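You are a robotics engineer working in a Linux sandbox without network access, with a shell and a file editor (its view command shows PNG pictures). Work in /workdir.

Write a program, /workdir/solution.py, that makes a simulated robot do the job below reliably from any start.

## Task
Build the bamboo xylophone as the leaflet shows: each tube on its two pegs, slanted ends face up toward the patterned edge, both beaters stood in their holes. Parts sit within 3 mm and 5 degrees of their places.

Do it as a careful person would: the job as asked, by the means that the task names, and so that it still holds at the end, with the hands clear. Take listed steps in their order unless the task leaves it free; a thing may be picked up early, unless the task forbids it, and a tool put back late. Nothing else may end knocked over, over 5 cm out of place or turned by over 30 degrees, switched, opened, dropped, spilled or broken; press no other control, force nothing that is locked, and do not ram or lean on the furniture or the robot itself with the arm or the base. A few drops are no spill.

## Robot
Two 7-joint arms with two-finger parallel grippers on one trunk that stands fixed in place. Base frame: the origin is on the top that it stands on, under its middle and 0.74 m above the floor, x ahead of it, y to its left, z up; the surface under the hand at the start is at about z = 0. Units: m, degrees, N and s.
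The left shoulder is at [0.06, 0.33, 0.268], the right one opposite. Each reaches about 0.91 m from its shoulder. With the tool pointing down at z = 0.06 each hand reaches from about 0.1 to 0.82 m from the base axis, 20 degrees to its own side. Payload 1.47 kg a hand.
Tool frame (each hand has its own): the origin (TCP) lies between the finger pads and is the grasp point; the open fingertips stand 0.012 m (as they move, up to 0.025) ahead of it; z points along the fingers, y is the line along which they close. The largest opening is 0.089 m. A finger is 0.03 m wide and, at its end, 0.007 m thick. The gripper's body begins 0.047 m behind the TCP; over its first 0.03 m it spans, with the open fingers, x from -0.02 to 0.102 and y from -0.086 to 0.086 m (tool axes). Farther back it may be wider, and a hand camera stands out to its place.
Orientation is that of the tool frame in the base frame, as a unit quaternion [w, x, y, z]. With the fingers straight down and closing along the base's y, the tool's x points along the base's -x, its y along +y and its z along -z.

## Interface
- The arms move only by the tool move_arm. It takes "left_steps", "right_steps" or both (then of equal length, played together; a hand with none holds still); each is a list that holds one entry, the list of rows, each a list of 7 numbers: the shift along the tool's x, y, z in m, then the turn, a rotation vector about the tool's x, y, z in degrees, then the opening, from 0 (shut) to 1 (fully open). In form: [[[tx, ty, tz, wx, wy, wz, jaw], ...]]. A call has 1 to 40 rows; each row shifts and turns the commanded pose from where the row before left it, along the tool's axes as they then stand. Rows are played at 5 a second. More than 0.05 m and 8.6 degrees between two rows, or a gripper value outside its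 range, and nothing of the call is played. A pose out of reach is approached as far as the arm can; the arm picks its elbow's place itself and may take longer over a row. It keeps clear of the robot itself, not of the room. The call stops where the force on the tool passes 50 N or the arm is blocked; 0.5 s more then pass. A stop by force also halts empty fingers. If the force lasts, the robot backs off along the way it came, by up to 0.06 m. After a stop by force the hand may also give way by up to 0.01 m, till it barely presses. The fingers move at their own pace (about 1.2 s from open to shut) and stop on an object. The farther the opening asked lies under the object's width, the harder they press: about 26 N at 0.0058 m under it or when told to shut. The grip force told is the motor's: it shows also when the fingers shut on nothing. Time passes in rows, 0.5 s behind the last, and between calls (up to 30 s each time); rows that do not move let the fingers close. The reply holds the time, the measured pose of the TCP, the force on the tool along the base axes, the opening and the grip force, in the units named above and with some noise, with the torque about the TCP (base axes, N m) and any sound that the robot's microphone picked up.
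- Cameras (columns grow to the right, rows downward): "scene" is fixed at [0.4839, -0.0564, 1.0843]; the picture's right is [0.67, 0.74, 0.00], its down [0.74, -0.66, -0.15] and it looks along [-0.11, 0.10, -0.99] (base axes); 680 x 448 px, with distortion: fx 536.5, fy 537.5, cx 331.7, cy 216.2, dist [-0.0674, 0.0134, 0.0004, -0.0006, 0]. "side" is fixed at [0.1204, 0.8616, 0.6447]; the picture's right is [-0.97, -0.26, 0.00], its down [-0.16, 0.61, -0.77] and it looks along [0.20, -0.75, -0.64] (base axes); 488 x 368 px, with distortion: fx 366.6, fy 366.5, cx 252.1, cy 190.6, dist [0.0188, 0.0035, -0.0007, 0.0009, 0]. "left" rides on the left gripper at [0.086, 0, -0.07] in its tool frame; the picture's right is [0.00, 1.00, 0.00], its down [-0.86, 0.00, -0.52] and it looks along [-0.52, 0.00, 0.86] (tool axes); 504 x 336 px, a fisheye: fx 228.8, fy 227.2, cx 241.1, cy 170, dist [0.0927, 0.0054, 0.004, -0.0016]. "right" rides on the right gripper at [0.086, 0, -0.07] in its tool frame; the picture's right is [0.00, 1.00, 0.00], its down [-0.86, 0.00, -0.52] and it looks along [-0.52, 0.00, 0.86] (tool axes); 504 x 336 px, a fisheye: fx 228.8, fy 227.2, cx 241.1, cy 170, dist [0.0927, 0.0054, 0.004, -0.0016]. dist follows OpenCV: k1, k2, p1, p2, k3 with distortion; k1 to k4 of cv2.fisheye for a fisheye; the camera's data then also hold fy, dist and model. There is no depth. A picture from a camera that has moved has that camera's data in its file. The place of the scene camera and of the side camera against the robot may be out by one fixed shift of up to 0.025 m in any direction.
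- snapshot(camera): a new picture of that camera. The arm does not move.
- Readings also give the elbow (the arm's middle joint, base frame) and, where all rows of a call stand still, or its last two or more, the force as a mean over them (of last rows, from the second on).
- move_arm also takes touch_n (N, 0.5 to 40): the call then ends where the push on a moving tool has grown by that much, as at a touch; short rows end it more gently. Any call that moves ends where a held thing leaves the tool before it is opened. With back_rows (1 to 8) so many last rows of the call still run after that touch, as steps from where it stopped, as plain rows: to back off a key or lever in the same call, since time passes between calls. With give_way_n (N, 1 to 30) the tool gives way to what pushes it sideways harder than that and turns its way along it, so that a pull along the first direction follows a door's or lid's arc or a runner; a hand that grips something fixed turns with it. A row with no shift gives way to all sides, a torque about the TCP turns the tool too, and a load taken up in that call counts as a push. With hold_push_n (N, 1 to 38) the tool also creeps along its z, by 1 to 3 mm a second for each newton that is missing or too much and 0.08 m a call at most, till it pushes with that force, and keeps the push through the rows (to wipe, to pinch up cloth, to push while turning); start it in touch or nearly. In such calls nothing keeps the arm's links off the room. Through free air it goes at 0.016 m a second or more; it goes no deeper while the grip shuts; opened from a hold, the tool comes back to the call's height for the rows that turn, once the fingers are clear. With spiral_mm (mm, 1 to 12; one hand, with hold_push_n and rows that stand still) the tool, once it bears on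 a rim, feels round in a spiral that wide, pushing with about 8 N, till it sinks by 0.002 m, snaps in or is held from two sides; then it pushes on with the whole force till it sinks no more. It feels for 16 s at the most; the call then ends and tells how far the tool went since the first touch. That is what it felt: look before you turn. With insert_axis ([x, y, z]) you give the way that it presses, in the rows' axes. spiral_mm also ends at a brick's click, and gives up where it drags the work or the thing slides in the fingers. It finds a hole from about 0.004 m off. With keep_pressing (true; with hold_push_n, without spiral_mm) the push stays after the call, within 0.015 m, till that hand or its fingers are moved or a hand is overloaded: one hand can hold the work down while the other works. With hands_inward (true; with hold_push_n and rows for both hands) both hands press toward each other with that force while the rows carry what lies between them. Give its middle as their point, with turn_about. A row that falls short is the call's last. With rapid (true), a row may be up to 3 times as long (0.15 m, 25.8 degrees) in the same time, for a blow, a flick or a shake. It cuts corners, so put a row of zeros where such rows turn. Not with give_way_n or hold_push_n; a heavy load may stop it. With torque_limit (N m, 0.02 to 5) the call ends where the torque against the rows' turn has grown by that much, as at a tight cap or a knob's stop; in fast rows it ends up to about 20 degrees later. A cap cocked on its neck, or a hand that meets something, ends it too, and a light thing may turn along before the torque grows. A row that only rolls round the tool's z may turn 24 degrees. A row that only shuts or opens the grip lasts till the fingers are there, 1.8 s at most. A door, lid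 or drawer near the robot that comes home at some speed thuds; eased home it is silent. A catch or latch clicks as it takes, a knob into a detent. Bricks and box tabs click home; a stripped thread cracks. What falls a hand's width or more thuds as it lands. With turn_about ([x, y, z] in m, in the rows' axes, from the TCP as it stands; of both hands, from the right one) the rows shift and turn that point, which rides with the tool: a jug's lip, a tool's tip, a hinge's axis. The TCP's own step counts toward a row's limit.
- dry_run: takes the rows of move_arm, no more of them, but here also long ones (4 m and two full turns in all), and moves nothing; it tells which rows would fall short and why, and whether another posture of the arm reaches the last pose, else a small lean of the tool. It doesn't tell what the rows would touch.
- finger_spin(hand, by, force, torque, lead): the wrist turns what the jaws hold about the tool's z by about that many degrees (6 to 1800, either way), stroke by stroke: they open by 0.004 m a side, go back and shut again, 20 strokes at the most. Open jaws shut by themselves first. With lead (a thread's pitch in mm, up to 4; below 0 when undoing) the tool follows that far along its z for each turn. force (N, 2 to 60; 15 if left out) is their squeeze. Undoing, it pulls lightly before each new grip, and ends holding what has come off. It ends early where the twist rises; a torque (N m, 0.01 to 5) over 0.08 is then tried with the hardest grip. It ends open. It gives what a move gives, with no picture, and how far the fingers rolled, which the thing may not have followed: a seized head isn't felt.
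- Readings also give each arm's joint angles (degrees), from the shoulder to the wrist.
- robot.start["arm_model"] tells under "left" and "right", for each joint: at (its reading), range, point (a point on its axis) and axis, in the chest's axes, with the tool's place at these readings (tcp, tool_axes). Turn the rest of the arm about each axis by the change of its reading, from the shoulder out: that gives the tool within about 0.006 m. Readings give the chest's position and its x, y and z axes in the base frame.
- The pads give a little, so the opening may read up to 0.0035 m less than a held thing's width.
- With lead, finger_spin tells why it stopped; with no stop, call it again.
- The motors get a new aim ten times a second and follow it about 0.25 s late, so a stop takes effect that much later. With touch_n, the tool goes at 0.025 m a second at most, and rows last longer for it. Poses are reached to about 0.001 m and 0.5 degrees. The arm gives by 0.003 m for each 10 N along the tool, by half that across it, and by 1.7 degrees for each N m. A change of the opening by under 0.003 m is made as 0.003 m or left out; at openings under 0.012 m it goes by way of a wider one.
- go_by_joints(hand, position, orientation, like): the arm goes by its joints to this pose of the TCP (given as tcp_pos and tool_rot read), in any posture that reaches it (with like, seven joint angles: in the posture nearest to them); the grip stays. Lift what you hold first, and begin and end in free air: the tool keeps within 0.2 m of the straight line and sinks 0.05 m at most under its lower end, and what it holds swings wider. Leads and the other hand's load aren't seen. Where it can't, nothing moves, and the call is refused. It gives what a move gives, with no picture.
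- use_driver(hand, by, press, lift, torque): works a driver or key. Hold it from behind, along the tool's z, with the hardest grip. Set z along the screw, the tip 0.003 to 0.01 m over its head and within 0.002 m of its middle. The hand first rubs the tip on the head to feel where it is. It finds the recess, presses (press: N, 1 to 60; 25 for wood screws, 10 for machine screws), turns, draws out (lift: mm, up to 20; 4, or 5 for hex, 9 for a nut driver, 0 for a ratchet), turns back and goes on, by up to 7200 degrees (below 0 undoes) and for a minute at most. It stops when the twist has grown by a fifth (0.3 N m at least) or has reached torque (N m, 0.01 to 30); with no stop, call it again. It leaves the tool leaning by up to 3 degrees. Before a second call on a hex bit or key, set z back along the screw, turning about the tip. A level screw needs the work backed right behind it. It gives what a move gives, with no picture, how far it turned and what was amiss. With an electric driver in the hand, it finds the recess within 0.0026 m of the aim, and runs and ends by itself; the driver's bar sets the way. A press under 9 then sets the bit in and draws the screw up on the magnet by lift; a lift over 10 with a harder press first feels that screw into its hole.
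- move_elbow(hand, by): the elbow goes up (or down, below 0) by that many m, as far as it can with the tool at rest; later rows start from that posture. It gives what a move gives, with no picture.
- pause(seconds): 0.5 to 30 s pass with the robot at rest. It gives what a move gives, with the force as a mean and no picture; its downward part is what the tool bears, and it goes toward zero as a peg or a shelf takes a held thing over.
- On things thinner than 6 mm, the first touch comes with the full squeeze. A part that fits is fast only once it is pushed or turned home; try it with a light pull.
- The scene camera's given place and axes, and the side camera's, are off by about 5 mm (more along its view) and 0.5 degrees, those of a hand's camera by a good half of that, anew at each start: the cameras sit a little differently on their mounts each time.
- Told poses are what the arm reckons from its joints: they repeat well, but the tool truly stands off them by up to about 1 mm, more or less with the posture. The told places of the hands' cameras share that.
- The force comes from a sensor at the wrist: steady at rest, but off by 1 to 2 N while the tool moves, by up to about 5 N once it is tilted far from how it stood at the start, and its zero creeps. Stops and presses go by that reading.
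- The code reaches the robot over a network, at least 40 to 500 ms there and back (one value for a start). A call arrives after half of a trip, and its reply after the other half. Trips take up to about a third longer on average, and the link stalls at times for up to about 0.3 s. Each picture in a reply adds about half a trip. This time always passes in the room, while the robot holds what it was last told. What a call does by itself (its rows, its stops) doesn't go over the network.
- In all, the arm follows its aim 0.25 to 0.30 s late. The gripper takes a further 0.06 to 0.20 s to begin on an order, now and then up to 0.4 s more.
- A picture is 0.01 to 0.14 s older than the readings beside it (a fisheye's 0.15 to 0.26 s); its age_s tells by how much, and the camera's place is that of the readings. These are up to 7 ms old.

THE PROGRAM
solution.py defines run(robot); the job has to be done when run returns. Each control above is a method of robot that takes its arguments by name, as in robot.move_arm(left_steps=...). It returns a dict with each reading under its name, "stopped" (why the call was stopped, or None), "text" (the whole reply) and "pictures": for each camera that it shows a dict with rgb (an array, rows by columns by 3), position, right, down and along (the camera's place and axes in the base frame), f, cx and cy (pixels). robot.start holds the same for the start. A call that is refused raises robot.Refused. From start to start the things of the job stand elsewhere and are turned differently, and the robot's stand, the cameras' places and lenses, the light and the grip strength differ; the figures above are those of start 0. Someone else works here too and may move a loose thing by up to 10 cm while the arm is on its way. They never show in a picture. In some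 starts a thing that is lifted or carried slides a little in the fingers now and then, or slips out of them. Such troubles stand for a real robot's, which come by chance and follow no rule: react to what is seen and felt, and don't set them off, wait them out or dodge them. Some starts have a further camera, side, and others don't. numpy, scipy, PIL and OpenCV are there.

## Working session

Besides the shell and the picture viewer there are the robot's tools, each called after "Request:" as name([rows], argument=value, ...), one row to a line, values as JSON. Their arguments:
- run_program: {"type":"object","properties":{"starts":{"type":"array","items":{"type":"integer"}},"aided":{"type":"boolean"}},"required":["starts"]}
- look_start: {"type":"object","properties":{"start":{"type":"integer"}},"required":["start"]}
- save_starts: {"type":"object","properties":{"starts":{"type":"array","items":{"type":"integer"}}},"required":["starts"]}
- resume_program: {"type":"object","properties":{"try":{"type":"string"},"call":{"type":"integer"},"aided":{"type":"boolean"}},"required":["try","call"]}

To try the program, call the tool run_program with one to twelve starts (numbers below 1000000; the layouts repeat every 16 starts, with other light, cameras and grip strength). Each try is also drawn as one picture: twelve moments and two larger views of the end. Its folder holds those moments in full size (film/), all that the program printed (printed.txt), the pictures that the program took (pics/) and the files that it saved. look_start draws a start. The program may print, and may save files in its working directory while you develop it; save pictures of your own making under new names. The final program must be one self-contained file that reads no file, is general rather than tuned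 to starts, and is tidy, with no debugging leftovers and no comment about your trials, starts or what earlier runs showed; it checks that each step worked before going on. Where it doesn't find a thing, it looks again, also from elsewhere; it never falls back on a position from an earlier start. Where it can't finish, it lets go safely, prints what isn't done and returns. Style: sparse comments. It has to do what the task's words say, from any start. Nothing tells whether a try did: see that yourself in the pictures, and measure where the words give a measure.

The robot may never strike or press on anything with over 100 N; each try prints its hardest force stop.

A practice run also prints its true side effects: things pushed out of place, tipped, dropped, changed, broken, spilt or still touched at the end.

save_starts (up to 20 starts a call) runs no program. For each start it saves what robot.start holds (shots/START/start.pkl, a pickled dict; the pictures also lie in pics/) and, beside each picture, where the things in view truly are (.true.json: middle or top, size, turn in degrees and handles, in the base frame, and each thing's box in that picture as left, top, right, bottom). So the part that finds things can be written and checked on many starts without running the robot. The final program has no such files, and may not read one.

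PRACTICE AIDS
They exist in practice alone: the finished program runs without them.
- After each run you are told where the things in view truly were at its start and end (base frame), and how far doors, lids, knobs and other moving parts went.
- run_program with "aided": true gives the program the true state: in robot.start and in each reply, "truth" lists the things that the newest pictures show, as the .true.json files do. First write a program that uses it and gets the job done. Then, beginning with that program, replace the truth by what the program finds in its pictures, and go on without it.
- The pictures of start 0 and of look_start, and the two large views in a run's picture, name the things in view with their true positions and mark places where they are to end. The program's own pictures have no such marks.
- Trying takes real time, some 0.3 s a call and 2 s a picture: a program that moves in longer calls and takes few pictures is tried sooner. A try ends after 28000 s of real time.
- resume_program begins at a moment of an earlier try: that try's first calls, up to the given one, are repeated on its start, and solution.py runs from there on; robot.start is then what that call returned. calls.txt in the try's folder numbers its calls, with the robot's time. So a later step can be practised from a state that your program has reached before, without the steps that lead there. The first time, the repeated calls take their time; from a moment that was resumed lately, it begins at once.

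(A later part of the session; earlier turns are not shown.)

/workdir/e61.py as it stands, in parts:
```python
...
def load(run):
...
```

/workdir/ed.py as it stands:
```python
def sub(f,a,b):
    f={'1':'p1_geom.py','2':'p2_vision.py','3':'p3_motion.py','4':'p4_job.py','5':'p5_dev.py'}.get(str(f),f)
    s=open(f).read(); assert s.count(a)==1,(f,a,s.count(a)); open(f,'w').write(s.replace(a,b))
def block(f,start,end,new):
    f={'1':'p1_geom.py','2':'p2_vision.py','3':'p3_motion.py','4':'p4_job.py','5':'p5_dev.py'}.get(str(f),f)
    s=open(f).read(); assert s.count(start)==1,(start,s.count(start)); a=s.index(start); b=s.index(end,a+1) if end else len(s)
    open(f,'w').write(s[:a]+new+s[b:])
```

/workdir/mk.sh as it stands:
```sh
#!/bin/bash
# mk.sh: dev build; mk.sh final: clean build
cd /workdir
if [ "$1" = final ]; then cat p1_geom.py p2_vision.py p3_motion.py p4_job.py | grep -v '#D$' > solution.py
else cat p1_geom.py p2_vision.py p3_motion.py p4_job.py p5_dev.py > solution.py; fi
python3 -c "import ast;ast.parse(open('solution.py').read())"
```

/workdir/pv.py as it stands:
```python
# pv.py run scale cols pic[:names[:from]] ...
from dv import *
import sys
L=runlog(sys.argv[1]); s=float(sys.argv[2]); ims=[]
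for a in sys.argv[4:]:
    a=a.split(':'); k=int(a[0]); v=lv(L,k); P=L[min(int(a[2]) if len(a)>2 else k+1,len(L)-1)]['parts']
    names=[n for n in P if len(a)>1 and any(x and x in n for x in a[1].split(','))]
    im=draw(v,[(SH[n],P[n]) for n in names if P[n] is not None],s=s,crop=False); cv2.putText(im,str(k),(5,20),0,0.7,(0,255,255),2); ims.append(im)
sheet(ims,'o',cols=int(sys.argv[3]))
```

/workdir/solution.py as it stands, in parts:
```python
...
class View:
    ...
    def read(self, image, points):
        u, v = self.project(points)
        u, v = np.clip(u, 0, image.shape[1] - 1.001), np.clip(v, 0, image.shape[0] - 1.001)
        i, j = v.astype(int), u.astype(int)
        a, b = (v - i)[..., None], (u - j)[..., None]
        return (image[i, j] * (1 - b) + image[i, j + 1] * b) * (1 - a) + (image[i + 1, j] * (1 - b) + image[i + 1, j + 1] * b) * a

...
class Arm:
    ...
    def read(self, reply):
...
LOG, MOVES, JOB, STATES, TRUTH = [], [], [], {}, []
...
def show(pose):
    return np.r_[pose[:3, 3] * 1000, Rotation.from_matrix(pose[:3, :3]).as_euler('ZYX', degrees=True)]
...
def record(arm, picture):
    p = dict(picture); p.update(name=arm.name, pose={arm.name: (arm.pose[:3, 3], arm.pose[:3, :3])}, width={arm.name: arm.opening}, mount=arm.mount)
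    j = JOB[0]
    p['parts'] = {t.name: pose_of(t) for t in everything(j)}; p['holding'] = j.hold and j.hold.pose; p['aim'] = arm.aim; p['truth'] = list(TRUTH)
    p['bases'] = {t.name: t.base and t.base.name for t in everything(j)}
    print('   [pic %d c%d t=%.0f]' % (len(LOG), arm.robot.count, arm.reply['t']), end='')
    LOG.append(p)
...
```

```bash
cd /workdir && cat p3_motion.py && python3 - <<'EOF'
import pickle,numpy as np
np.set_printoptions(precision=4,suppress=True,linewidth=200)
M=pickle.load(open('runs/053_start135/moves.pkl','rb')); print(type(M[0]), M[0] if not isinstance(M[0],dict) else M[0].keys())
EOF
sed -n 188,197p runs/053_start135/calls.txt; python3 pv.py 053_start135 1.5 2 41:purple 42:purple
```

```text
# ---------------------------------------------------------------- moving

UPPER_ARM, FOREARM, HAND = np.array([[0.0525, 0, 0.293], [-0.0775, 0, 0.3426], [-0.076, 0, 0.2468]])
JOINT_LOW = np.array([-175, -116, -175, 35, -175, -95, -175])
JOINT_HIGH = np.array([175, 118, 175, 181, 175, 178, 175])
WIDEST = 0.089
TRAVEL_HEIGHT = 0.37
BODY_BOXES = np.array([[[-0.035, -0.055, -0.16], [0.035, 0.055, -0.047]], [[-0.057, -0.02, -0.125], [-0.03, 0.02, -0.082]],
                       [[0.076, -0.018, -0.1], [0.114, 0.018, -0.063]], [[0.035, -0.016, -0.128], [0.085, 0.016, -0.08]]])


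class Setback(Exception):
    """A step did not go as planned."""


class Surprise(Exception):
    """A part lies another way than the plan took it to."""


def about_z(angle):
    c, s, o = np.cos(angle), np.sin(angle), 0 * angle
    return np.stack([c, -s, o, s, c, o, o, o, o + 1], -1).reshape(np.shape(angle) + (3, 3))


def about_y(angle):
    c, s, o = np.cos(angle), np.sin(angle), 0 * angle
    return np.stack([c, o, s, o, o + 1, o, -s, o, c], -1).reshape(np.shape(angle) + (3, 3))


def line_of_poses(a, b, step, angle):
    vector = rotvec(inv(a) @ b)
    count = int(max(norm(b[:3, 3] - a[:3, 3]) / step, norm(vector) / angle)) + 1
    return [shift(t * (b - a)[:3, 3]) @ a @ turn(t * vector) for t in np.arange(1, count + 1) / count]


class Room:
    """Everything to keep clear of, as balls (rows of x, y, z and radius)."""

    def __init__(self, balls):
        self.balls, self.tree, self.wide = balls, cKDTree(balls[:, :3]), balls[balls[:, 3] > 0.03]

    def clearance(self, tool, opening, load=None):
        """The least gap to the hand and to the balls that it holds (given in the tool frame)."""
        boxes = np.vstack([finger_boxes(opening), BODY_BOXES])
        balls = self.balls[self.tree.query_ball_point(apply(tool, [0.02, 0, -0.07]), 0.24)]
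        local = ((balls[:, :3] - tool[:3, 3]) @ tool[:3, :3])[:, None]
        gaps = norm(np.maximum(np.maximum(boxes[:, 0] - local, local - boxes[:, 1]), 0), axis=-1) - balls[:, 3:]
        lowest = tool[2, 3] + (boxes * tool[2, :3]).min(1).sum(1).min()
        least = min(gaps.min(initial=0.1), lowest)
        if load is not None:
            load = np.c_[apply(tool, load[:, :3]), load[:, 3]]
            least = min(least, self.gaps(load).min(), (load[:, 2] - load[:, 3]).min())
        return least

    def gaps(self, balls):
        distance, near = self.tree.query(balls[:, :3], 6)
        wide = norm(balls[:, None, :3] - self.wide[:, :3], axis=-1) - self.wide[:, 3]
        return np.c_[distance - self.balls[near, 3], wide].min(1) - balls[:, 3]

    def spares(self, tool, elbow, wrist):
        """Whether the arm's links keep off the room (the robot keeps off itself)."""
        balls = self.balls[(self.balls[:, 2] > 0.05) & (self.balls[:, 3] < 0.03)]
        flange, top = apply(tool, [[0, 0, -0.17], [0, 0, -0.26]])
        for a, b, radius in ((flange, top, 0.047), (top, wrist, 0.055), (wrist, elbow, 0.07)):
            along = np.clip(dot(balls[:, :3] - a, b - a) / dot(b - a, b - a), 0, 1)[:, None]
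            if (norm(a + along * (b - a) - balls[:, :3], axis=1) < radius + balls[:, 3]).any() or b[2] < radius + 0.01:
                return False
        return True


class Arm:
    def __init__(self, robot, name):
        self.robot, self.name = robot, name
        self.side = 1 if name == 'left' else -1
        self.shoulder = np.array([0.06, 0.33 * self.side, 0.268])
        self.signs = np.array([-self.side, 1] * 3 + [-self.side])
        self.read(robot.start)
        self.aim, self.jaw, self.parked = self.pose, WIDEST, False
        picture = robot.start['pictures'][name]
        self.mount = inv(self.pose) @ frame(picture['position'], picture['right'], np.array(picture['along']))

    def read(self, reply):
        w, x, y, z = reply[self.name + '_tool_rot']
        self.pose = shift(reply[self.name + '_tcp_pos'])
        self.pose[:3, :3] = Rotation.from_quat([x, y, z, w]).as_matrix()
        self.joints = np.array(reply[self.name + '_joint angles'])
        self.opening = reply[self.name + '_gripper_width']
        self.force = np.array(reply[self.name + '_wrist_force'])
        self.reply = reply  #D
        return reply.get('stopped')

    def chain(self, joints):
        """The tool's pose, and each joint's axis and place."""
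        angles = np.radians(joints) * self.signs
        turns = about_z(angles), about_y(angles)
        rotation, point, axes, points = np.eye(3), self.shoulder, [], []
        for k, link in enumerate((0 * Z, 0 * Z, UPPER_ARM, FOREARM, 0 * Z, HAND, 0 * Z)):
            axes.append(rotation[:, 2 - k % 2] * self.signs[k])
            points.append(point)
            rotation = rotation @ turns[k % 2][k]
            point = point + rotation @ link
        pose = shift(point)
        pose[:3, :3] = rotation * (-1, -1, 1)
        return pose, np.array(axes), np.array(points)

    def postures(self, pose):
        """Joint angles that reach a pose, the most natural first."""
        q7 = np.radians(np.tile(np.arange(-174, 175, 1.0), 2))
        hand = pose[:3, :3] @ about_z(-q7 - np.pi)
        wrist = pose[:3, 3] - hand @ HAND - self.shoulder
        upper, fore = norm(UPPER_ARM), norm(FOREARM)
        with np.errstate(invalid='ignore'):
            q4 = np.arccos((dot(wrist, wrist) - upper ** 2 - fore ** 2) / (2 * upper * fore))
            q4 += np.arctan2(UPPER_ARM[0], UPPER_ARM[2]) - np.arctan2(FOREARM[0], FOREARM[2])
            a, b = about_y(-q4) @ UPPER_ARM + FOREARM, np.einsum('nji,nj->ni', hand, wrist)
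            q5 = np.arcsin(-b[:, 1] / a[:, 0])
        q5[len(q5) // 2:] = np.pi - q5[len(q5) // 2:]
        q6 = np.arctan2(a[:, 0] * np.cos(q5), a[:, 2]) - np.arctan2(b[:, 0], b[:, 2])
        r = hand @ about_y(-q6) @ about_z(-q5) @ about_y(-q4)
        q = np.c_[np.arctan2(r[:, 1, 2], r[:, 0, 2]), np.arccos(np.clip(r[:, 2, 2], -1, 1)),
                  np.arctan2(r[:, 2, 1], -r[:, 2, 0]), q4, q5, q6, q7]
        q = wrap(np.degrees(np.vstack([q, q * (1, -1, 1, 1, 1, 1, 1) + np.pi * np.array([1, 0, 1, 0, 0, 0, 0])])) * self.signs)
        q = q[(np.minimum(q - JOINT_LOW, JOINT_HIGH - q) > 2).all(1) & (abs(q[:, [2, 4]]) < 90).all(1)]
        return q[np.argsort(self.strain(q))]

    @staticmethod
    def strain(joints):
        margin = np.minimum(joints - JOINT_LOW, JOINT_HIGH - joints)
        return (np.maximum(20 - margin, 0) ** 2).sum(-1) / 100 + (joints[..., 2] / 60) ** 2 + (joints[..., 4] / 60) ** 2

    def crowding(self, pose):
        """A cost for coming close to the other arm's shoulder."""
        return 60 * max(0.2 - norm((apply(pose, -0.12 * Z) - self.shoulder * (1, -1, 1))[:2]), 0)

    def follow(self, joints, poses, room):
        """The joint angles after the tool has passed through these poses, or None if the arm can't do that."""
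        last = self.chain(joints)[0]
        for waypoint in poses:
            for pose in line_of_poses(last, waypoint, 0.04, 12):
                for attempt in range(6):
                    tool, axes, points = self.chain(joints)
                    error = np.r_[(pose - tool)[:3, 3], np.radians(rotvec(pose @ inv(tool)))]
                    if norm(error) < 0.003:
                        break
                    joints = joints + np.degrees(np.linalg.pinv(np.c_[np.cross(axes, tool[:3, 3] - points), axes].T) @ error)
                if attempt == 5 or (np.minimum(joints - JOINT_LOW, JOINT_HIGH - joints) < 2).any():
                    return None
                if not room.spares(tool, points[3], points[4]):
                    return None
            last = waypoint
        return joints

    def rows(self, poses, step, angle):
        rows, last = [], self.aim
        for waypoint in poses:
            for pose in line_of_poses(last, waypoint, step, angle):
                change = inv(last) @ pose
                rows.append([float(v) for v in (*change[:3, 3], *rotvec(change), self.jaw / WIDEST)])
                last = pose
        return rows

    def can_follow(self, poses):
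        try:
            text = self.robot.dry_run(**{self.name + '_steps': [self.rows(poses, 1, 90)]})['text']
        except self.robot.Refused as refusal:
            text = str(refusal)
        if 'every row is in reach' not in text: print('   dry run:', text[:400])  #D
        return 'every row is in reach' in text

    def play(self, rows, **options):
        self.parked = False
        return self.read(self.robot.move_arm(**{self.name + '_steps': [rows]}, **options))

    def move(self, poses, step=0.035, **options):
        """Goes through the poses in straight lines; returns why it stopped short, if it did."""
        rows, stopped = self.rows(poses, step, 7), None
        for first in range(0, len(rows), 40):
            stopped = stopped or self.play(rows[first:first + 40], **options)
        distance, angle = gap(self.pose, poses[-1])
        MOVES.append((self.name, self.aim, poses[-1], self.pose, stopped, options))  #D
        if (distance > 0.002 or angle > 1) and not options.get('touch_n') == 3: print('   off', show(inv(poses[-1]) @ self.pose), stopped and stopped[:200])  #D
        if not stopped and (distance > 0.012 or angle > 5):
            stopped = 'it fell short'
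        self.aim = self.pose if stopped or distance > 0.002 or angle > 1.2 else poses[-1]
        return stopped

    def go(self, poses, **options):
        stopped = self.move(poses, **options)
        if stopped:
            raise Setback(f'the {self.name} arm stopped: {stopped}')

    def jump(self, pose, joints=None, halve=True):
        """Goes by the joints, which is safe only at the travel height."""
        joints = next(iter(self.postures(pose)), None) if joints is None else joints
        if joints is None or self.pose[2, 3] < TRAVEL_HEIGHT - 0.02:
            return False
        x, y, z, w = Rotation.from_matrix(pose[:3, :3]).as_quat().tolist()
        try:
            reply = self.robot.go_by_joints(hand=self.name, position=pose[:3, 3].tolist(), orientation=[w, x, y, z],
                                            like=joints.tolist())
        except self.robot.Refused as refusal:
            print('   refused', show(pose), joints, refusal)  #D
            middle = (self.joints + joints) / 2
            halfway = self.chain(middle)[0]
            halfway[2, 3] = max(halfway[2, 3], TRAVEL_HEIGHT)
            return halve and self.jump(halfway, middle, False) and self.jump(pose, joints, False)
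        stopped = self.read(reply)
        self.aim, self.parked = self.pose if stopped or gap(pose, self.pose)[0] > 0.003 else pose, False
        return not stopped

    def grip(self, opening):
        if opening != self.jaw:
            self.jaw = opening
            self.play(self.rows([self.aim], 1, 1))

    def look(self):
        self.read(self.robot.pause(seconds=0.5))
        picture = self.robot.snapshot(camera=self.name)['pictures'][self.name]
        record(self, picture)  #D
        return View(picture, self.pose, self.opening, self.mount)


def find_routes(arm, joints, room, start, end, opening, load, slack=0):
    """Yields ways from one tool pose to another, low and short ones first, each with the joint angles at its end."""
    least = np.clip(min(room.clearance(pose, opening, load) for pose in (start, end)) - 0.001, -0.002, 0.001)
    a, b = start[:3, 3], end[:3, 3]
    levels = np.unique(np.r_[a[2], b[2], np.arange(min(a[2], b[2]) + 0.025, 0.42, 0.025)])
    swing = wrap(heading(end) - heading(start))
    aside = unit(np.cross(b - a, Z))
    high_ways = []
    for detour, yaw in product((0, 0.07, -0.07, 0.15, -0.15), (swing, swing - 360 * np.sign(swing))):
        lean = rotvec(inv(turn(Z * yaw) @ start) @ end)
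        count = int(max((norm(b - a) + 2 * abs(detour)) / 0.025, abs(yaw) / 10, norm(lean) / 8)) + 1
        shares = np.linspace(0, 1, count + 1)
        points = [a + t * (b - a) + np.sin(np.pi * t) * detour * aside for t in shares]
        path = [shift(p * (1, 1, 0)) @ turn(Z * yaw * t) @ shift(-a) @ start @ turn(t * lean) for p, t in zip(points, shares)]
        if arm.follow(joints, [shift(p[2] * Z) @ pose for p, pose in zip(points, path)], NO_ROOM) is None:
            continue
        margins = np.minimum(least + 0.006 * np.minimum(np.arange(count + 1), np.arange(count, -1, -1)), 0.014) - slack
        space = np.array([[room.clearance(shift(z * Z) @ pose, opening, load) for z in levels] for pose in path])
        way = lowest_way(space >= margins[:, None], levels, *np.searchsorted(levels, (a[2], b[2])))
        poses = [shift(levels[level] * Z) @ path[k] for k, level in way]
        last = arm.follow(joints, poses, room) if poses else None
        if last is not None:
            top = max(pose[2, 3] for pose in poses)
            if top < max(a[2], b[2]) + 0.12:
                yield poses, last
            else:
                high_ways.append((top, poses, last))
    for _, poses, last in sorted(high_ways, key=lambda way: way[0]):
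        yield poses, last


def lowest_way(free, levels, first, last):
    """The lowest way through a table of free places (along the track by height), as pairs of indices."""
    ways = {first: (0, [])}
    for k, column in enumerate(free):
        runs = np.cumsum(~column)
        reached = {}
        for level in np.flatnonzero(column):
            options = [(cost + 3 * abs(levels[level] - levels[old]) + levels[level],
                        way + [(k, old)] + [(k, level)] * int(old != level))
                       for old, (cost, way) in ways.items() if column[old] and runs[old] == runs[level]]
            if options:
                reached[level] = min(options)
        ways = reached
    return ways[last][1] if last in ways else []


NO_ROOM = Room(np.zeros((0, 4)))

<class 'tuple'> ('right', array([[-1.    ,  0.002 ,  0.    ,  0.427 ],
       [ 0.002 ,  1.    ,  0.    , -0.1785],
       [ 0.    ,  0.    , -1.    ,  0.3021],
       [ 0.    ,  0.    ,  0.    ,  1.    ]]), array([[-1.    ,  0.002 ,  0.    ,  0.427 ],
       [ 0.002 ,  1.    ,  0.    , -0.1785],
       [ 0.    ,  0.    , -1.    ,  0.37  ],
       [ 0.    ,  0.    ,  0.    ,  1.    ]]), array([[-1.    ,  0.002 ,  0.    ,  0.4271],
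       [ 0.002 ,  1.    ,  0.    , -0.1786],
       [ 0.    ,  0.    , -1.    ,  0.3703],
       [ 0.    ,  0.    ,  0.    ,  1.    ]]), None, {})
188 304.9 s snapshot
189 307.8 s move_arm
190 308.9 s pause
191 308.9 s snapshot
192 310.6 s move_arm
193 312.4 s move_arm
194 312.5 s dry_run
195 315.5 s move_arm
196 320.9 s go_by_joints
197 322.7 s move_arm
```

View /workdir/v/o.png

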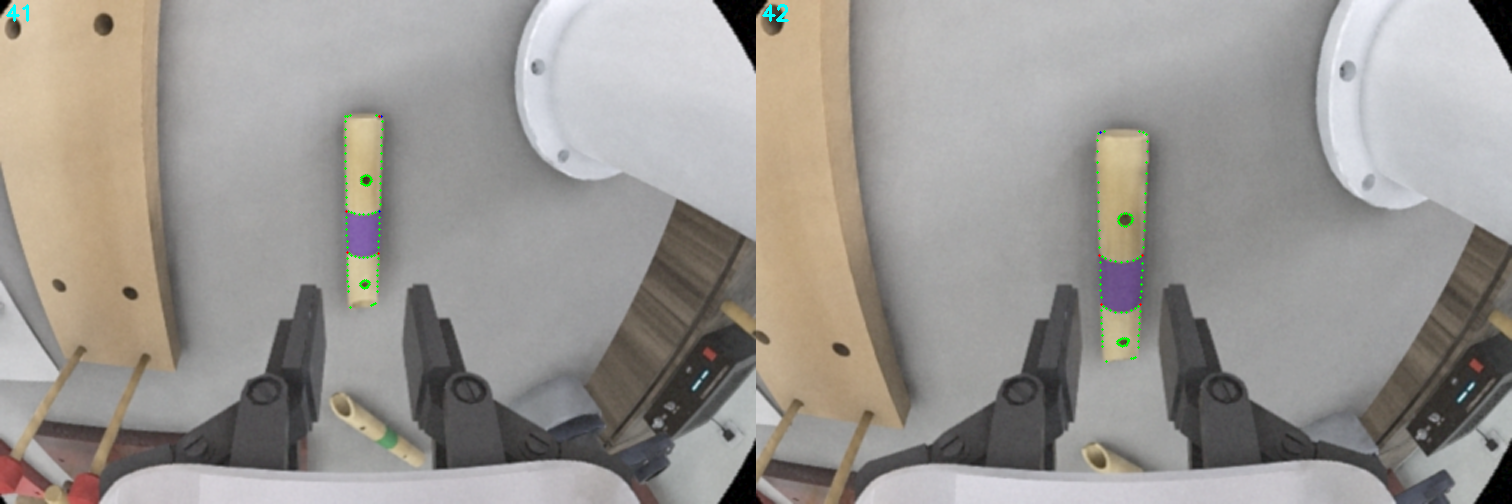

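```bash
cd /workdir && python3 - <<'EOF'
import pickle,numpy as np
np.set_printoptions(precision=2,suppress=True,linewidth=200)
M=pickle.load(open('runs/053_start135/moves.pkl','rb'))
for k,m in enumerate(M):
    if m[4] and m[5].get('touch_n') in (4,5):
        for n in M[k-2:k+1]: print(n[0], n[1][:3,3]*1000, n[2][:3,3]*1000, n[3][:3,3]*1000, n[2][:3,2], n[5], bool(n[4]))
EOF
sed -n '/arm stopped/,/== blue/p' runs/053_start135/dev.txt | grep -E "purple|at pick|gripped|plan" | cut -c1-200; grep -h "at pick" runs/053*/dev.txt | sed -E 's/.*at pick//' | awk '{gsub(/[\[\]]/," "); print $NF}' | sort -n | tail -5
```

```text
left [ 218.87 -240.93  103.42] [ 212.3  -240.47   57.31] [ 212.9 -239.9   56.8] [-0.14  0.01 -0.99] {'touch_n': 5} False
left [ 212.3  -240.47   57.31] [ 210.31 -240.53   43.28] [ 210.8 -240.8   43.2] [-0.14  0.01 -0.99] {'touch_n': 5} False
left [ 210.31 -240.53   43.28] [ 208.22 -240.51   28.43] [ 208.8 -240.4   28.4] [-0.14  0.01 -0.99] {'touch_n': 4} True
   check purple tube [-0.51  0.09 -0.   -0.18  0.03  0.32] [0.93 0.74 0.89 0.86] [-0.09 -0.51 -0.01]
== purple tube 337.6 351.2
   plan True left [ -0.    0.   19.3 180.    0.  180. ] 2.02 [ 75.89  19.21  -0.18  68.71  -0.04  92.44 -15.  ] [ 47.64  15.1  -11.97 115.59   3.77  49.26 -62.21] height 0.16
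   plan True left [  6.55  -0.    22.32  -0.    15.   180.  ] 2.37 [ 89.47   5.01 -16.48  92.2    6.18  69.12 161.  ] [ 56.68  11.95 -26.1  122.48  27.75  43.08  95.62] height 0.17
   [pic 49 c225 t=367]   check purple tube [-0.78 -0.55  0.22  0.29  0.02 -0.07] [0.9  0.91 0.93 0.97] [ 0.55 -0.79  0.22]
   [pic 50 c228 t=371]   check purple tube [-0.02  0.24  0.78 -0.15  0.17 -0.09] [0.86 0.91 0.83 0.91] [-0.24 -0.02  0.78]
   at pick [-0.11  0.38 -0.02 -0.16  0.43 -0.18] [ 0.2  0.2 -0.4]
   gripped 0.0181 [0.1 0.3 0. ] [ 0.11  0.28  0.03 -0.23 -0.14 -0.27]
   check purple tube [-0.07 -0.38  1.   -0.34 -0.73 -0.69] [0.89 0.77 0.93 0.96] [ 0.37 -0.11  1.  ]
0.8
0.8
0.9
1.
2.6
```

```bash
cd /workdir && ./mk.sh final && awk 'length>130' solution.py; wc -l solution.py; python3 -m pyflakes solution.py 2>&1 | head; python3 - <<'EOF'
import ast,re,collections
s=open('solution.py').read(); t=ast.parse(s)
st=collections.Counter(); ld=collections.Counter()
for n in ast.walk(t):
    if isinstance(n,ast.Attribute): (st if isinstance(n.ctx,ast.Store) else ld)[n.attr]+=1
    elif isinstance(n,ast.Name): (st if isinstance(n.ctx,ast.Store) else ld)[n.id]+=1
    elif isinstance(n,(ast.FunctionDef,ast.ClassDef)): st[n.name]+=1
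    elif isinstance(n,ast.alias): st[n.asname or n.name]+=1
print('never read:',[k for k in st if not ld[k]])
for f in ast.walk(t):
    if isinstance(f,ast.FunctionDef):
        S={n.id for n in ast.walk(f) if isinstance(n,ast.Name) and isinstance(n.ctx,ast.Store)}; L={n.id for n in ast.walk(f) if isinstance(n,ast.Name) and isinstance(n.ctx,ast.Load)}
        if S-L-{'_'}: print(f.name,S-L-{'_'})
EOF
grep -n "print(\|open(\|#" solution.py | cut -c1-170; sed -n 1,284p solution.py
```

```text
        """Returns a part that is still held to where it came from, if need be from higher up, or else sets it down where it is."""
1756 solution.py
python3.13: No module named pyflakes
never read: ['run', '__init__', '_', 'force']
12:# Lengths are in m and angles in degrees; a pose is a 4 x 4 matrix.
87:# ---------------------------------------------------------------- the parts
89:# Against the table's grey: log brightness, log red / green, log green / blue, and their spreads.
285:# ---------------------------------------------------------------- seeing
671:# ---------------------------------------------------------------- moving
936:# ---------------------------------------------------------------- the job
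939:# Places of the left hand's camera with the tool's yaw and pitch; those of the right hand are mirrored.
945:# The robot's own columns, and the far side of the table where other kits lie.
1199:    # ---- getting about
1287:    # ---- finding things
1330:            print(f'the {part.name} leans')
1426:            # From afar, a beater's head can be mistaken for a red thing behind it.
1438:    # ---- planning
1515:    # ---- handling
1556:        # A beater's stick does not show against the bamboo stand.
1669:                print(setback)
1744:                print(f'{setback}; looking again')
1754:        print(setback)
1756:    print(f'Not in place: {missing}.' if missing else 'The xylophone is built.')
"""Builds the bamboo xylophone: two trestles, eight tubes and two beaters, guided by the hand cameras."""
from contextlib import suppress
from copy import copy
from itertools import islice, product

import cv2
import numpy as np
from numpy.linalg import inv, norm
from scipy.spatial import cKDTree
from scipy.spatial.transform import Rotation

# Lengths are in m and angles in degrees; a pose is a 4 x 4 matrix.
X, Y, Z = np.eye(3)
TABLE = np.array([[-0.05, -0.9], [0.66, 0.9]])
RANDOM = np.random.default_rng(0)


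def unit(v):
    return v / np.maximum(norm(v, axis=-1, keepdims=True), 1e-12)


def dot(a, b):
    return (a * b).sum(-1)


def shift(vector):
    pose = np.zeros(np.shape(vector)[:-1] + (4, 4)) + np.eye(4)
    pose[..., :3, 3] = vector
    return pose


def turn(vector):
    pose = np.zeros(np.shape(vector)[:-1] + (4, 4)) + np.eye(4)
    pose[..., :3, :3] = Rotation.from_rotvec(vector, degrees=True).as_matrix()
    return pose


def frame(origin, x, z):
    z = unit(z)
    y = unit(np.cross(z, x))
    pose = shift(origin)
    pose[:3, :3] = np.c_[np.cross(y, z), y, z]
    return pose


def apply(pose, points):
    return np.asarray(points) @ pose[:3, :3].T + pose[:3, 3]


def rotvec(pose):
    return Rotation.from_matrix(pose[:3, :3]).as_rotvec(degrees=True)


def heading(pose):
    """The turn about the vertical, read from the x axis or, if that stands upright, from the y axis."""
    if abs(pose[2, 0]) < 0.9:
        return np.degrees(np.arctan2(pose[1, 0], pose[0, 0]))
    return np.degrees(np.arctan2(-pose[0, 1], pose[1, 1]))


def tilt(pose):
    return np.degrees(np.arccos(np.clip(pose[2, 2], -1, 1)))


def wrap(angle):
    return (angle + 180) % 360 - 180


def gap(a, b):
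    return norm(a[:3, 3] - b[:3, 3]), norm(rotvec(inv(a) @ b))


def grid(*axes):
    return np.stack(np.meshgrid(*axes, indexing='ij'), -1).reshape(-1, len(axes)).astype(float)


def between(a, b, step):
    count = max(int(np.ceil(norm(np.subtract(b, a)) / step)), 1)
    return np.array(a) + (np.arange(count)[:, None] + 0.5) / count * np.subtract(b, a)


def downward(position, yaw, pitch=0):
    """A tool pose with the fingers down and the camera on the side that yaw points away from."""
    return shift(position) @ turn(Z * yaw) @ turn(Y * (180 - pitch))


# ---------------------------------------------------------------- the parts

# Against the table's grey: log brightness, log red / green, log green / blue, and their spreads.
COLOURS = {
    'pink': (0.24, 0.34, -0.21, 0.35, 0.13, 0.11), 'purple': (-0.30, 0.34, -0.69, 0.4, 0.14, 0.17),
    'blue': (-0.34, -0.42, -0.58, 0.4, 0.16, 0.16), 'teal': (-0.32, -0.76, -0.08, 0.4, 0.22, 0.12),
    'green': (-0.39, -0.57, 0.43, 0.4, 0.18, 0.16), 'yellow': (0.09, 0.09, 0.80, 0.35, 0.11, 0.17),
    'orange': (-0.21, 0.48, 0.56, 0.35, 0.11, 0.14), 'red': (-0.50, 0.97, 0.03, 0.4, 0.2, 0.12),
    'bamboo': (0.05, 0.10, 0.27, 0.28, 0.08, 0.09), 'rail': (-0.65, 0.24, 0.21, 0.3, 0.1, 0.1),
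    'board': (-0.62, 0.28, -0.01, 0.28, 0.16, 0.07), 'dark': (-1.25, 0.04, 0.05, 0.35, 0.1, 0.12),
    'grey': (-0.05, 0.0, 0.0, 0.35, 0.06, 0.06), 'hole': (-1.7, 0.1, 0.15, 0.55, 0.5, 0.5)}
NAMES = list(COLOURS)
PALETTE = np.array(list(COLOURS.values()))

TUBE_RADIUS, BORE = 0.009, 0.0065
SLANT, SLANT_START = 1.2, -0.0065
BOARD_TOP = 0.018
LEG_HOLES = [[(-0.06955, side * 0.03135), (0.06955, side * 0.04778)] for side in (1, -1)]
BEATER_HOLES = [(-0.127, 0.025), (-0.127, -0.025)]
STAND_TRESTLES, STAND_BEATERS = ([(x, 0.024), (x, -0.024)] for x in (0.0135, -0.1115))
PEG_X = (np.arange(8) - 3.5) * 0.0282
PEG_TIP = 0.0775 + 0.008 * np.arange(8)
CUSHION = 0.0569 + 0.008 * np.arange(8)
RAIL = 0.0768
TRESTLE_FOOT = 0.006
BEATER_FOOT, BEATER_HEAD = 0.004, 0.1131
LEAFLET_FOOT, LEAFLET_TOP = np.array([[0, -0.0965, 0], [0, 0.054, 0.263]])


class Shape:
    """A part's model: outlines to fit, coloured spots to search for, and balls to keep clear of."""

    def __init__(self, centre, colour=None, spine=X):
        self.centre, self.colour, self.spine = centre, colour, unit(spine)
        self.rods, self.marks, self.spots, self.balls = np.zeros((0, 8)), np.zeros((0, 17)), np.zeros((0, 5)), np.zeros((0, 4))

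    def add(self, table, *columns):
        count = len(columns[0])
        columns = [np.broadcast_to(c, (count, 3) if np.ndim(c) else (count, 1)) for c in columns]
        setattr(self, table, np.vstack([getattr(self, table), np.hstack(columns)]))

    def spot(self, points, colour, weight):
        self.add('spots', np.reshape(points, (-1, 3)), NAMES.index(colour), weight / (np.size(points) / 3))

    def mark(self, points, along, out, colour, face, other=0 * Z, group=0):
        """An edge with the colour inside it. It shows where just one of its two faces does."""
        self.add('marks', points, along, out, face, other, NAMES.index(colour), group)

    def rod(self, a, b, radius, colour):
        self.add('rods', [a], b, radius, NAMES.index(colour))
        self.add('balls', between(a, b, max(radius, 0.006)), radius)

    def rim(self, centre, axis, radius, colour, kind, count=16, group=0):
        angle = (np.arange(count)[:, None] + 0.5) * 2 * np.pi / count
        side = unit(np.cross(axis, Y))
        radial = np.cos(angle) * side + np.sin(angle) * np.cross(axis, side)
        out, face, other = {'hole': (radial, axis, 0 * Z), 'paint': (axis, radial, 0 * Z),
                            'end': (axis + radial, axis, radial)}[kind]
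        self.mark(centre + radius * radial, np.cross(axis, radial), out, colour, face, other, group)

    def slab(self, half_x, half_y, colour):
        for out, along, far, half in ((X, Y, half_x, half_y), (Y, X, half_y, half_x)):
            for side in (1, -1):
                middle = side * far * out + BOARD_TOP * Z
                edge = between(middle - (half - 0.005) * along, middle + (half - 0.005) * along, 0.008)
                self.mark(edge, along, side * out, colour, Z, side * out)
                self.spot(edge[::3] - side * 0.007 * out, colour, 0.15)
                self.spot(edge[::3] + side * 0.022 * out, colour, -0.2)
        self.spot(grid(np.linspace(-0.7, 0.7, 5) * half_x, [-half_y / 2, 0, half_y / 2], [BOARD_TOP]), colour, 0.4)
        self.add('balls', grid(*[np.linspace(0.008 - h, h - 0.008, int(h / 0.007)) for h in (half_x, half_y)], [0.009]), 0.009)


def board_shape():
    shape = Shape(BOARD_TOP * Z, 'board')
    shape.slab(0.14, 0.075, 'board')
    for hole, radius in zip(LEG_HOLES[0] + LEG_HOLES[1] + BEATER_HOLES, [0.0046] * 4 + [0.0037] * 2):
        shape.rim(np.r_[hole, BOARD_TOP], Z, radius, 'hole', 'hole', group=1)
    return shape


def stand_shape():
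    shape = Shape(BOARD_TOP * Z, 'bamboo')
    shape.slab(0.125, 0.0425, 'bamboo')
    return shape


def trestle_shape():
    """x runs from the low end to the high one; z = 0 is the table when the trestle is seated."""
    slope = X + Z * 8 / 28.2
    shape = Shape(RAIL * Z, 'rail', slope)
    ends = RAIL * Z - 0.1078 * slope, RAIL * Z + 0.1078 * slope
    shape.rod(*ends, 0.0058, 'rail')
    for end, side in zip(ends, (-1, 1)):
        shape.rim(end, unit(side * slope), 0.0058, 'rail', 'end', 12)
    for x in (-0.07, 0.07):
        shape.rod((x, 0, BOARD_TOP + 0.004), RAIL * Z + x * slope - 0.008 * Z, 0.0063, 'rail')
        shape.add('balls', [(x, 0, TRESTLE_FOOT + 0.004), (x, 0, BOARD_TOP)], 0.004)
        shape.spot(between((x, 0, 0.025), RAIL * Z + x * slope, 0.02), 'rail', 0.05)
    for x, top, tip in zip(PEG_X, CUSHION, PEG_TIP):
        shape.rod((x, 0, top + 0.002), (x, 0, tip - 0.003), 0.002, 'bamboo')
        shape.rim(np.array([x, 0, top]), Z, 0.0053, 'dark', 'end', 16, group=1)
        shape.rim(np.array([x, 0, tip - 0.0008]), Z, 0.0008, 'bamboo', 'end', 12, group=2)
        shape.spot([x, 0, top - 0.002], 'dark', 0.03)
        shape.spot([x, 0, tip - 0.008], 'bamboo', 0.02)
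    middle = between(*ends, 0.01)
    shape.spot(middle, 'rail', 0.7)
    shape.spot(np.vstack([middle[::2] + 0.014 * Y, middle[::2] - 0.014 * Y]), 'rail', -0.5)
    shape.spot([ends[0] - 0.012 * slope, ends[1] + 0.012 * slope], 'rail', -0.1)
    shape.feet = grid([-0.07, 0.07], [0], [TRESTLE_FOOT])
    return shape


def head_shape():
    shape = Shape(BEATER_HEAD * Z, 'red', Z)
    shape.rod((BEATER_HEAD - 0.005) * Z, (BEATER_HEAD + 0.005) * Z, 0.0079, 'red')
    for side in (1, -1):
        shape.rim((BEATER_HEAD + side * 0.0058) * Z, side * Z, 0.0079, 'red', 'end', 24, group=1)
    return shape


def beater_shape():
    shape = head_shape()
    shape.rod((BEATER_FOOT + 0.003) * Z, (BEATER_HEAD - 0.006) * Z, 0.003, 'bamboo')
    shape.rim((BEATER_FOOT + 0.0018) * Z, -Z, 0.0027, 'bamboo', 'end', 12, group=2)
    shape.spot(grid([-0.003, 0.003], [-0.003, 0.003], [BEATER_HEAD]), 'red', 0.6)
    shape.spot(grid([-0.015, 0.015], [-0.015, 0.015], [BEATER_HEAD]), 'red', -1)
    stick = between(0.022 * Z, 0.1 * Z, 0.008)
    shape.spot(stick, 'bamboo', 0.6)
    shape.spot(stick[::2, None] + grid([-0.006, 0.006], [-0.006, 0.006], [0]), 'bamboo', -0.5)
    shape.feet = np.array([BEATER_FOOT * Z])
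    return shape


def tube_shape(index):
    """x points to the slanted end and z to the side that its cut faces."""
    colour, r, band = NAMES[index], TUBE_RADIUS, 0.013
    shape = Shape(0 * Z, colour)
    half = 0.055 + 0.006 * index
    holes = np.array([X, -X]) * (0.0281 + 0.00328 * index)
    shape.rod(-half * X, -band * X, r, 'bamboo')
    shape.rod(-band * X, band * X, r, colour)
    shape.rod(band * X, (half - 0.016) * X, r, 'bamboo')
    shape.add('balls', [(half - 0.008) * X], r)
    for side in (1, -1):
        shape.rim(side * band * X, side * X, r, colour, 'paint', 24)
    shape.rim(-half * X, -X, r, 'bamboo', 'end', 24, group=2)

    angle = (np.arange(16) + 0.5) * np.pi / 8
    c, s = np.cos(angle), np.sin(angle)
    for hole, side in product(holes, (1, -1)):
        z = side * np.sqrt(r ** 2 - (0.0026 * s) ** 2)
        shape.mark(hole + np.c_[0.0026 * c, 0.0026 * s, z], np.c_[-s, c, 0 * c], np.c_[c, s, 0 * c], 'hole', side * Z, group=1)

    angle = (np.arange(32) + 0.5) * np.pi / 16
    radial = np.c_[0 * angle, np.cos(angle), np.sin(angle)]
    cut = np.where(radial[:, 2:] * r > SLANT_START, unit(X + SLANT * Z), X)
    edge = r * radial + X * (half - SLANT * np.maximum(r * radial[:, 2:] - SLANT_START, 0))
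    shape.mark(edge, np.cross(cut, radial), cut + radial, 'bamboo', cut, radial, group=2)
    cut, radial = cut[radial[:, 2] > 0.2], radial[radial[:, 2] > 0.2]
    edge = BORE * radial + X * (half - SLANT * (BORE * radial[:, 2:] - SLANT_START))
    shape.mark(edge, np.cross(cut, radial), radial - SLANT * X * radial[:, 2:], 'hole', cut, group=2)

    body = np.vstack([between(side * 0.018 * X, side * (half - 0.012) * X, 0.012) for side in (1, -1)])
    shape.spot(grid([-0.009, 0, 0.009], [-0.005, 0.005], [0.003]), colour, 0.5)
    shape.spot(np.vstack([body + 0.005 * Y, body - 0.005 * Y]), 'bamboo', 0.5)
    shape.spot(grid([-0.019, 0.019], [0], [0.003]), colour, -0.3)
    shape.spot(grid([0], [-0.014, 0.014], [0]), colour, -0.3)
    shape.spot(np.vstack([body + 0.014 * Y, body - 0.014 * Y]), 'bamboo', -0.3)
    shape.feet = holes - r * Z
    return shape


def leaflet_shape():
    """A sheet that leans on two struts over a base plate. It is only an obstacle."""
    shape = Shape(0 * Z)
    foot, top, half = LEAFLET_FOOT, LEAFLET_TOP, 0.21 * X
    edges = [(foot - half, foot + half, 0)]
    for far, group in ((top, 0), (-foot, 1)):
        edges += [(far - half, far + half, group), (foot - half, far - half, group), (foot + half, far + half, group)]
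    for a, b, group in edges:
        shape.mark(np.linspace(a, b, 12)[1:-1], unit(b - a), 0 * Z, 'grey', unit(np.cross(X, top - foot)), group=group)
    for u, v in grid(np.linspace(-1, 1, 22), np.linspace(0, 1, 16)):
        shape.add('balls', [u * half + foot + v * (top - foot)], 0.017)
    for side, y, z in grid([-1, 1], np.arange(-0.08, 0.08, 0.02), np.arange(0, 0.19, 0.02)):
        if z <= min(1.75 * (y - foot[1]), 3 * (0.08 - y)):
            shape.add('balls', [(side * 0.128, y, z)], 0.017)
    return shape


def combined(base, members):
    """One shape to search for, made of a base and the parts on it (pairs of shape and pose on the base)."""
    shape = Shape(base.centre, base.colour)
    extra = [np.c_[apply(pose, member.spots[:, :3]), member.spots[:, 3:] * (1, 0.3)] for member, pose in members]
    shape.spots = np.vstack([base.spots] + extra)
    shape.spots[:, 4] /= 1 + 0.3 * len(members)
    return shape
```

```bash
cd /workdir && cat > ed1.py <<'EOF'
from ed import *
sub(3, "        self.force = np.array(reply[self.name + '_wrist_force'])\n", "        self.force = np.array(reply[self.name + '_wrist_force'])  #D\n")
sub(4, '"""Returns a part that is still held to where it came from, if need be from higher up, or else sets it down where it is."""',
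       '"""Returns a held part to where it came from, if need be from higher up, or else sets it down where it is."""')
EOF
python3 ed1.py && ./mk.sh final && awk 'length>130' solution.py; grep -c "\.force\|\.reply\|#D\|show(\|MOVES\|record(" solution.py; cp solution.py bak/final_054.py; md5sum solution.py
```

```text
0
ebf7c3a98c640649df217cb293d5051d  solution.py
```

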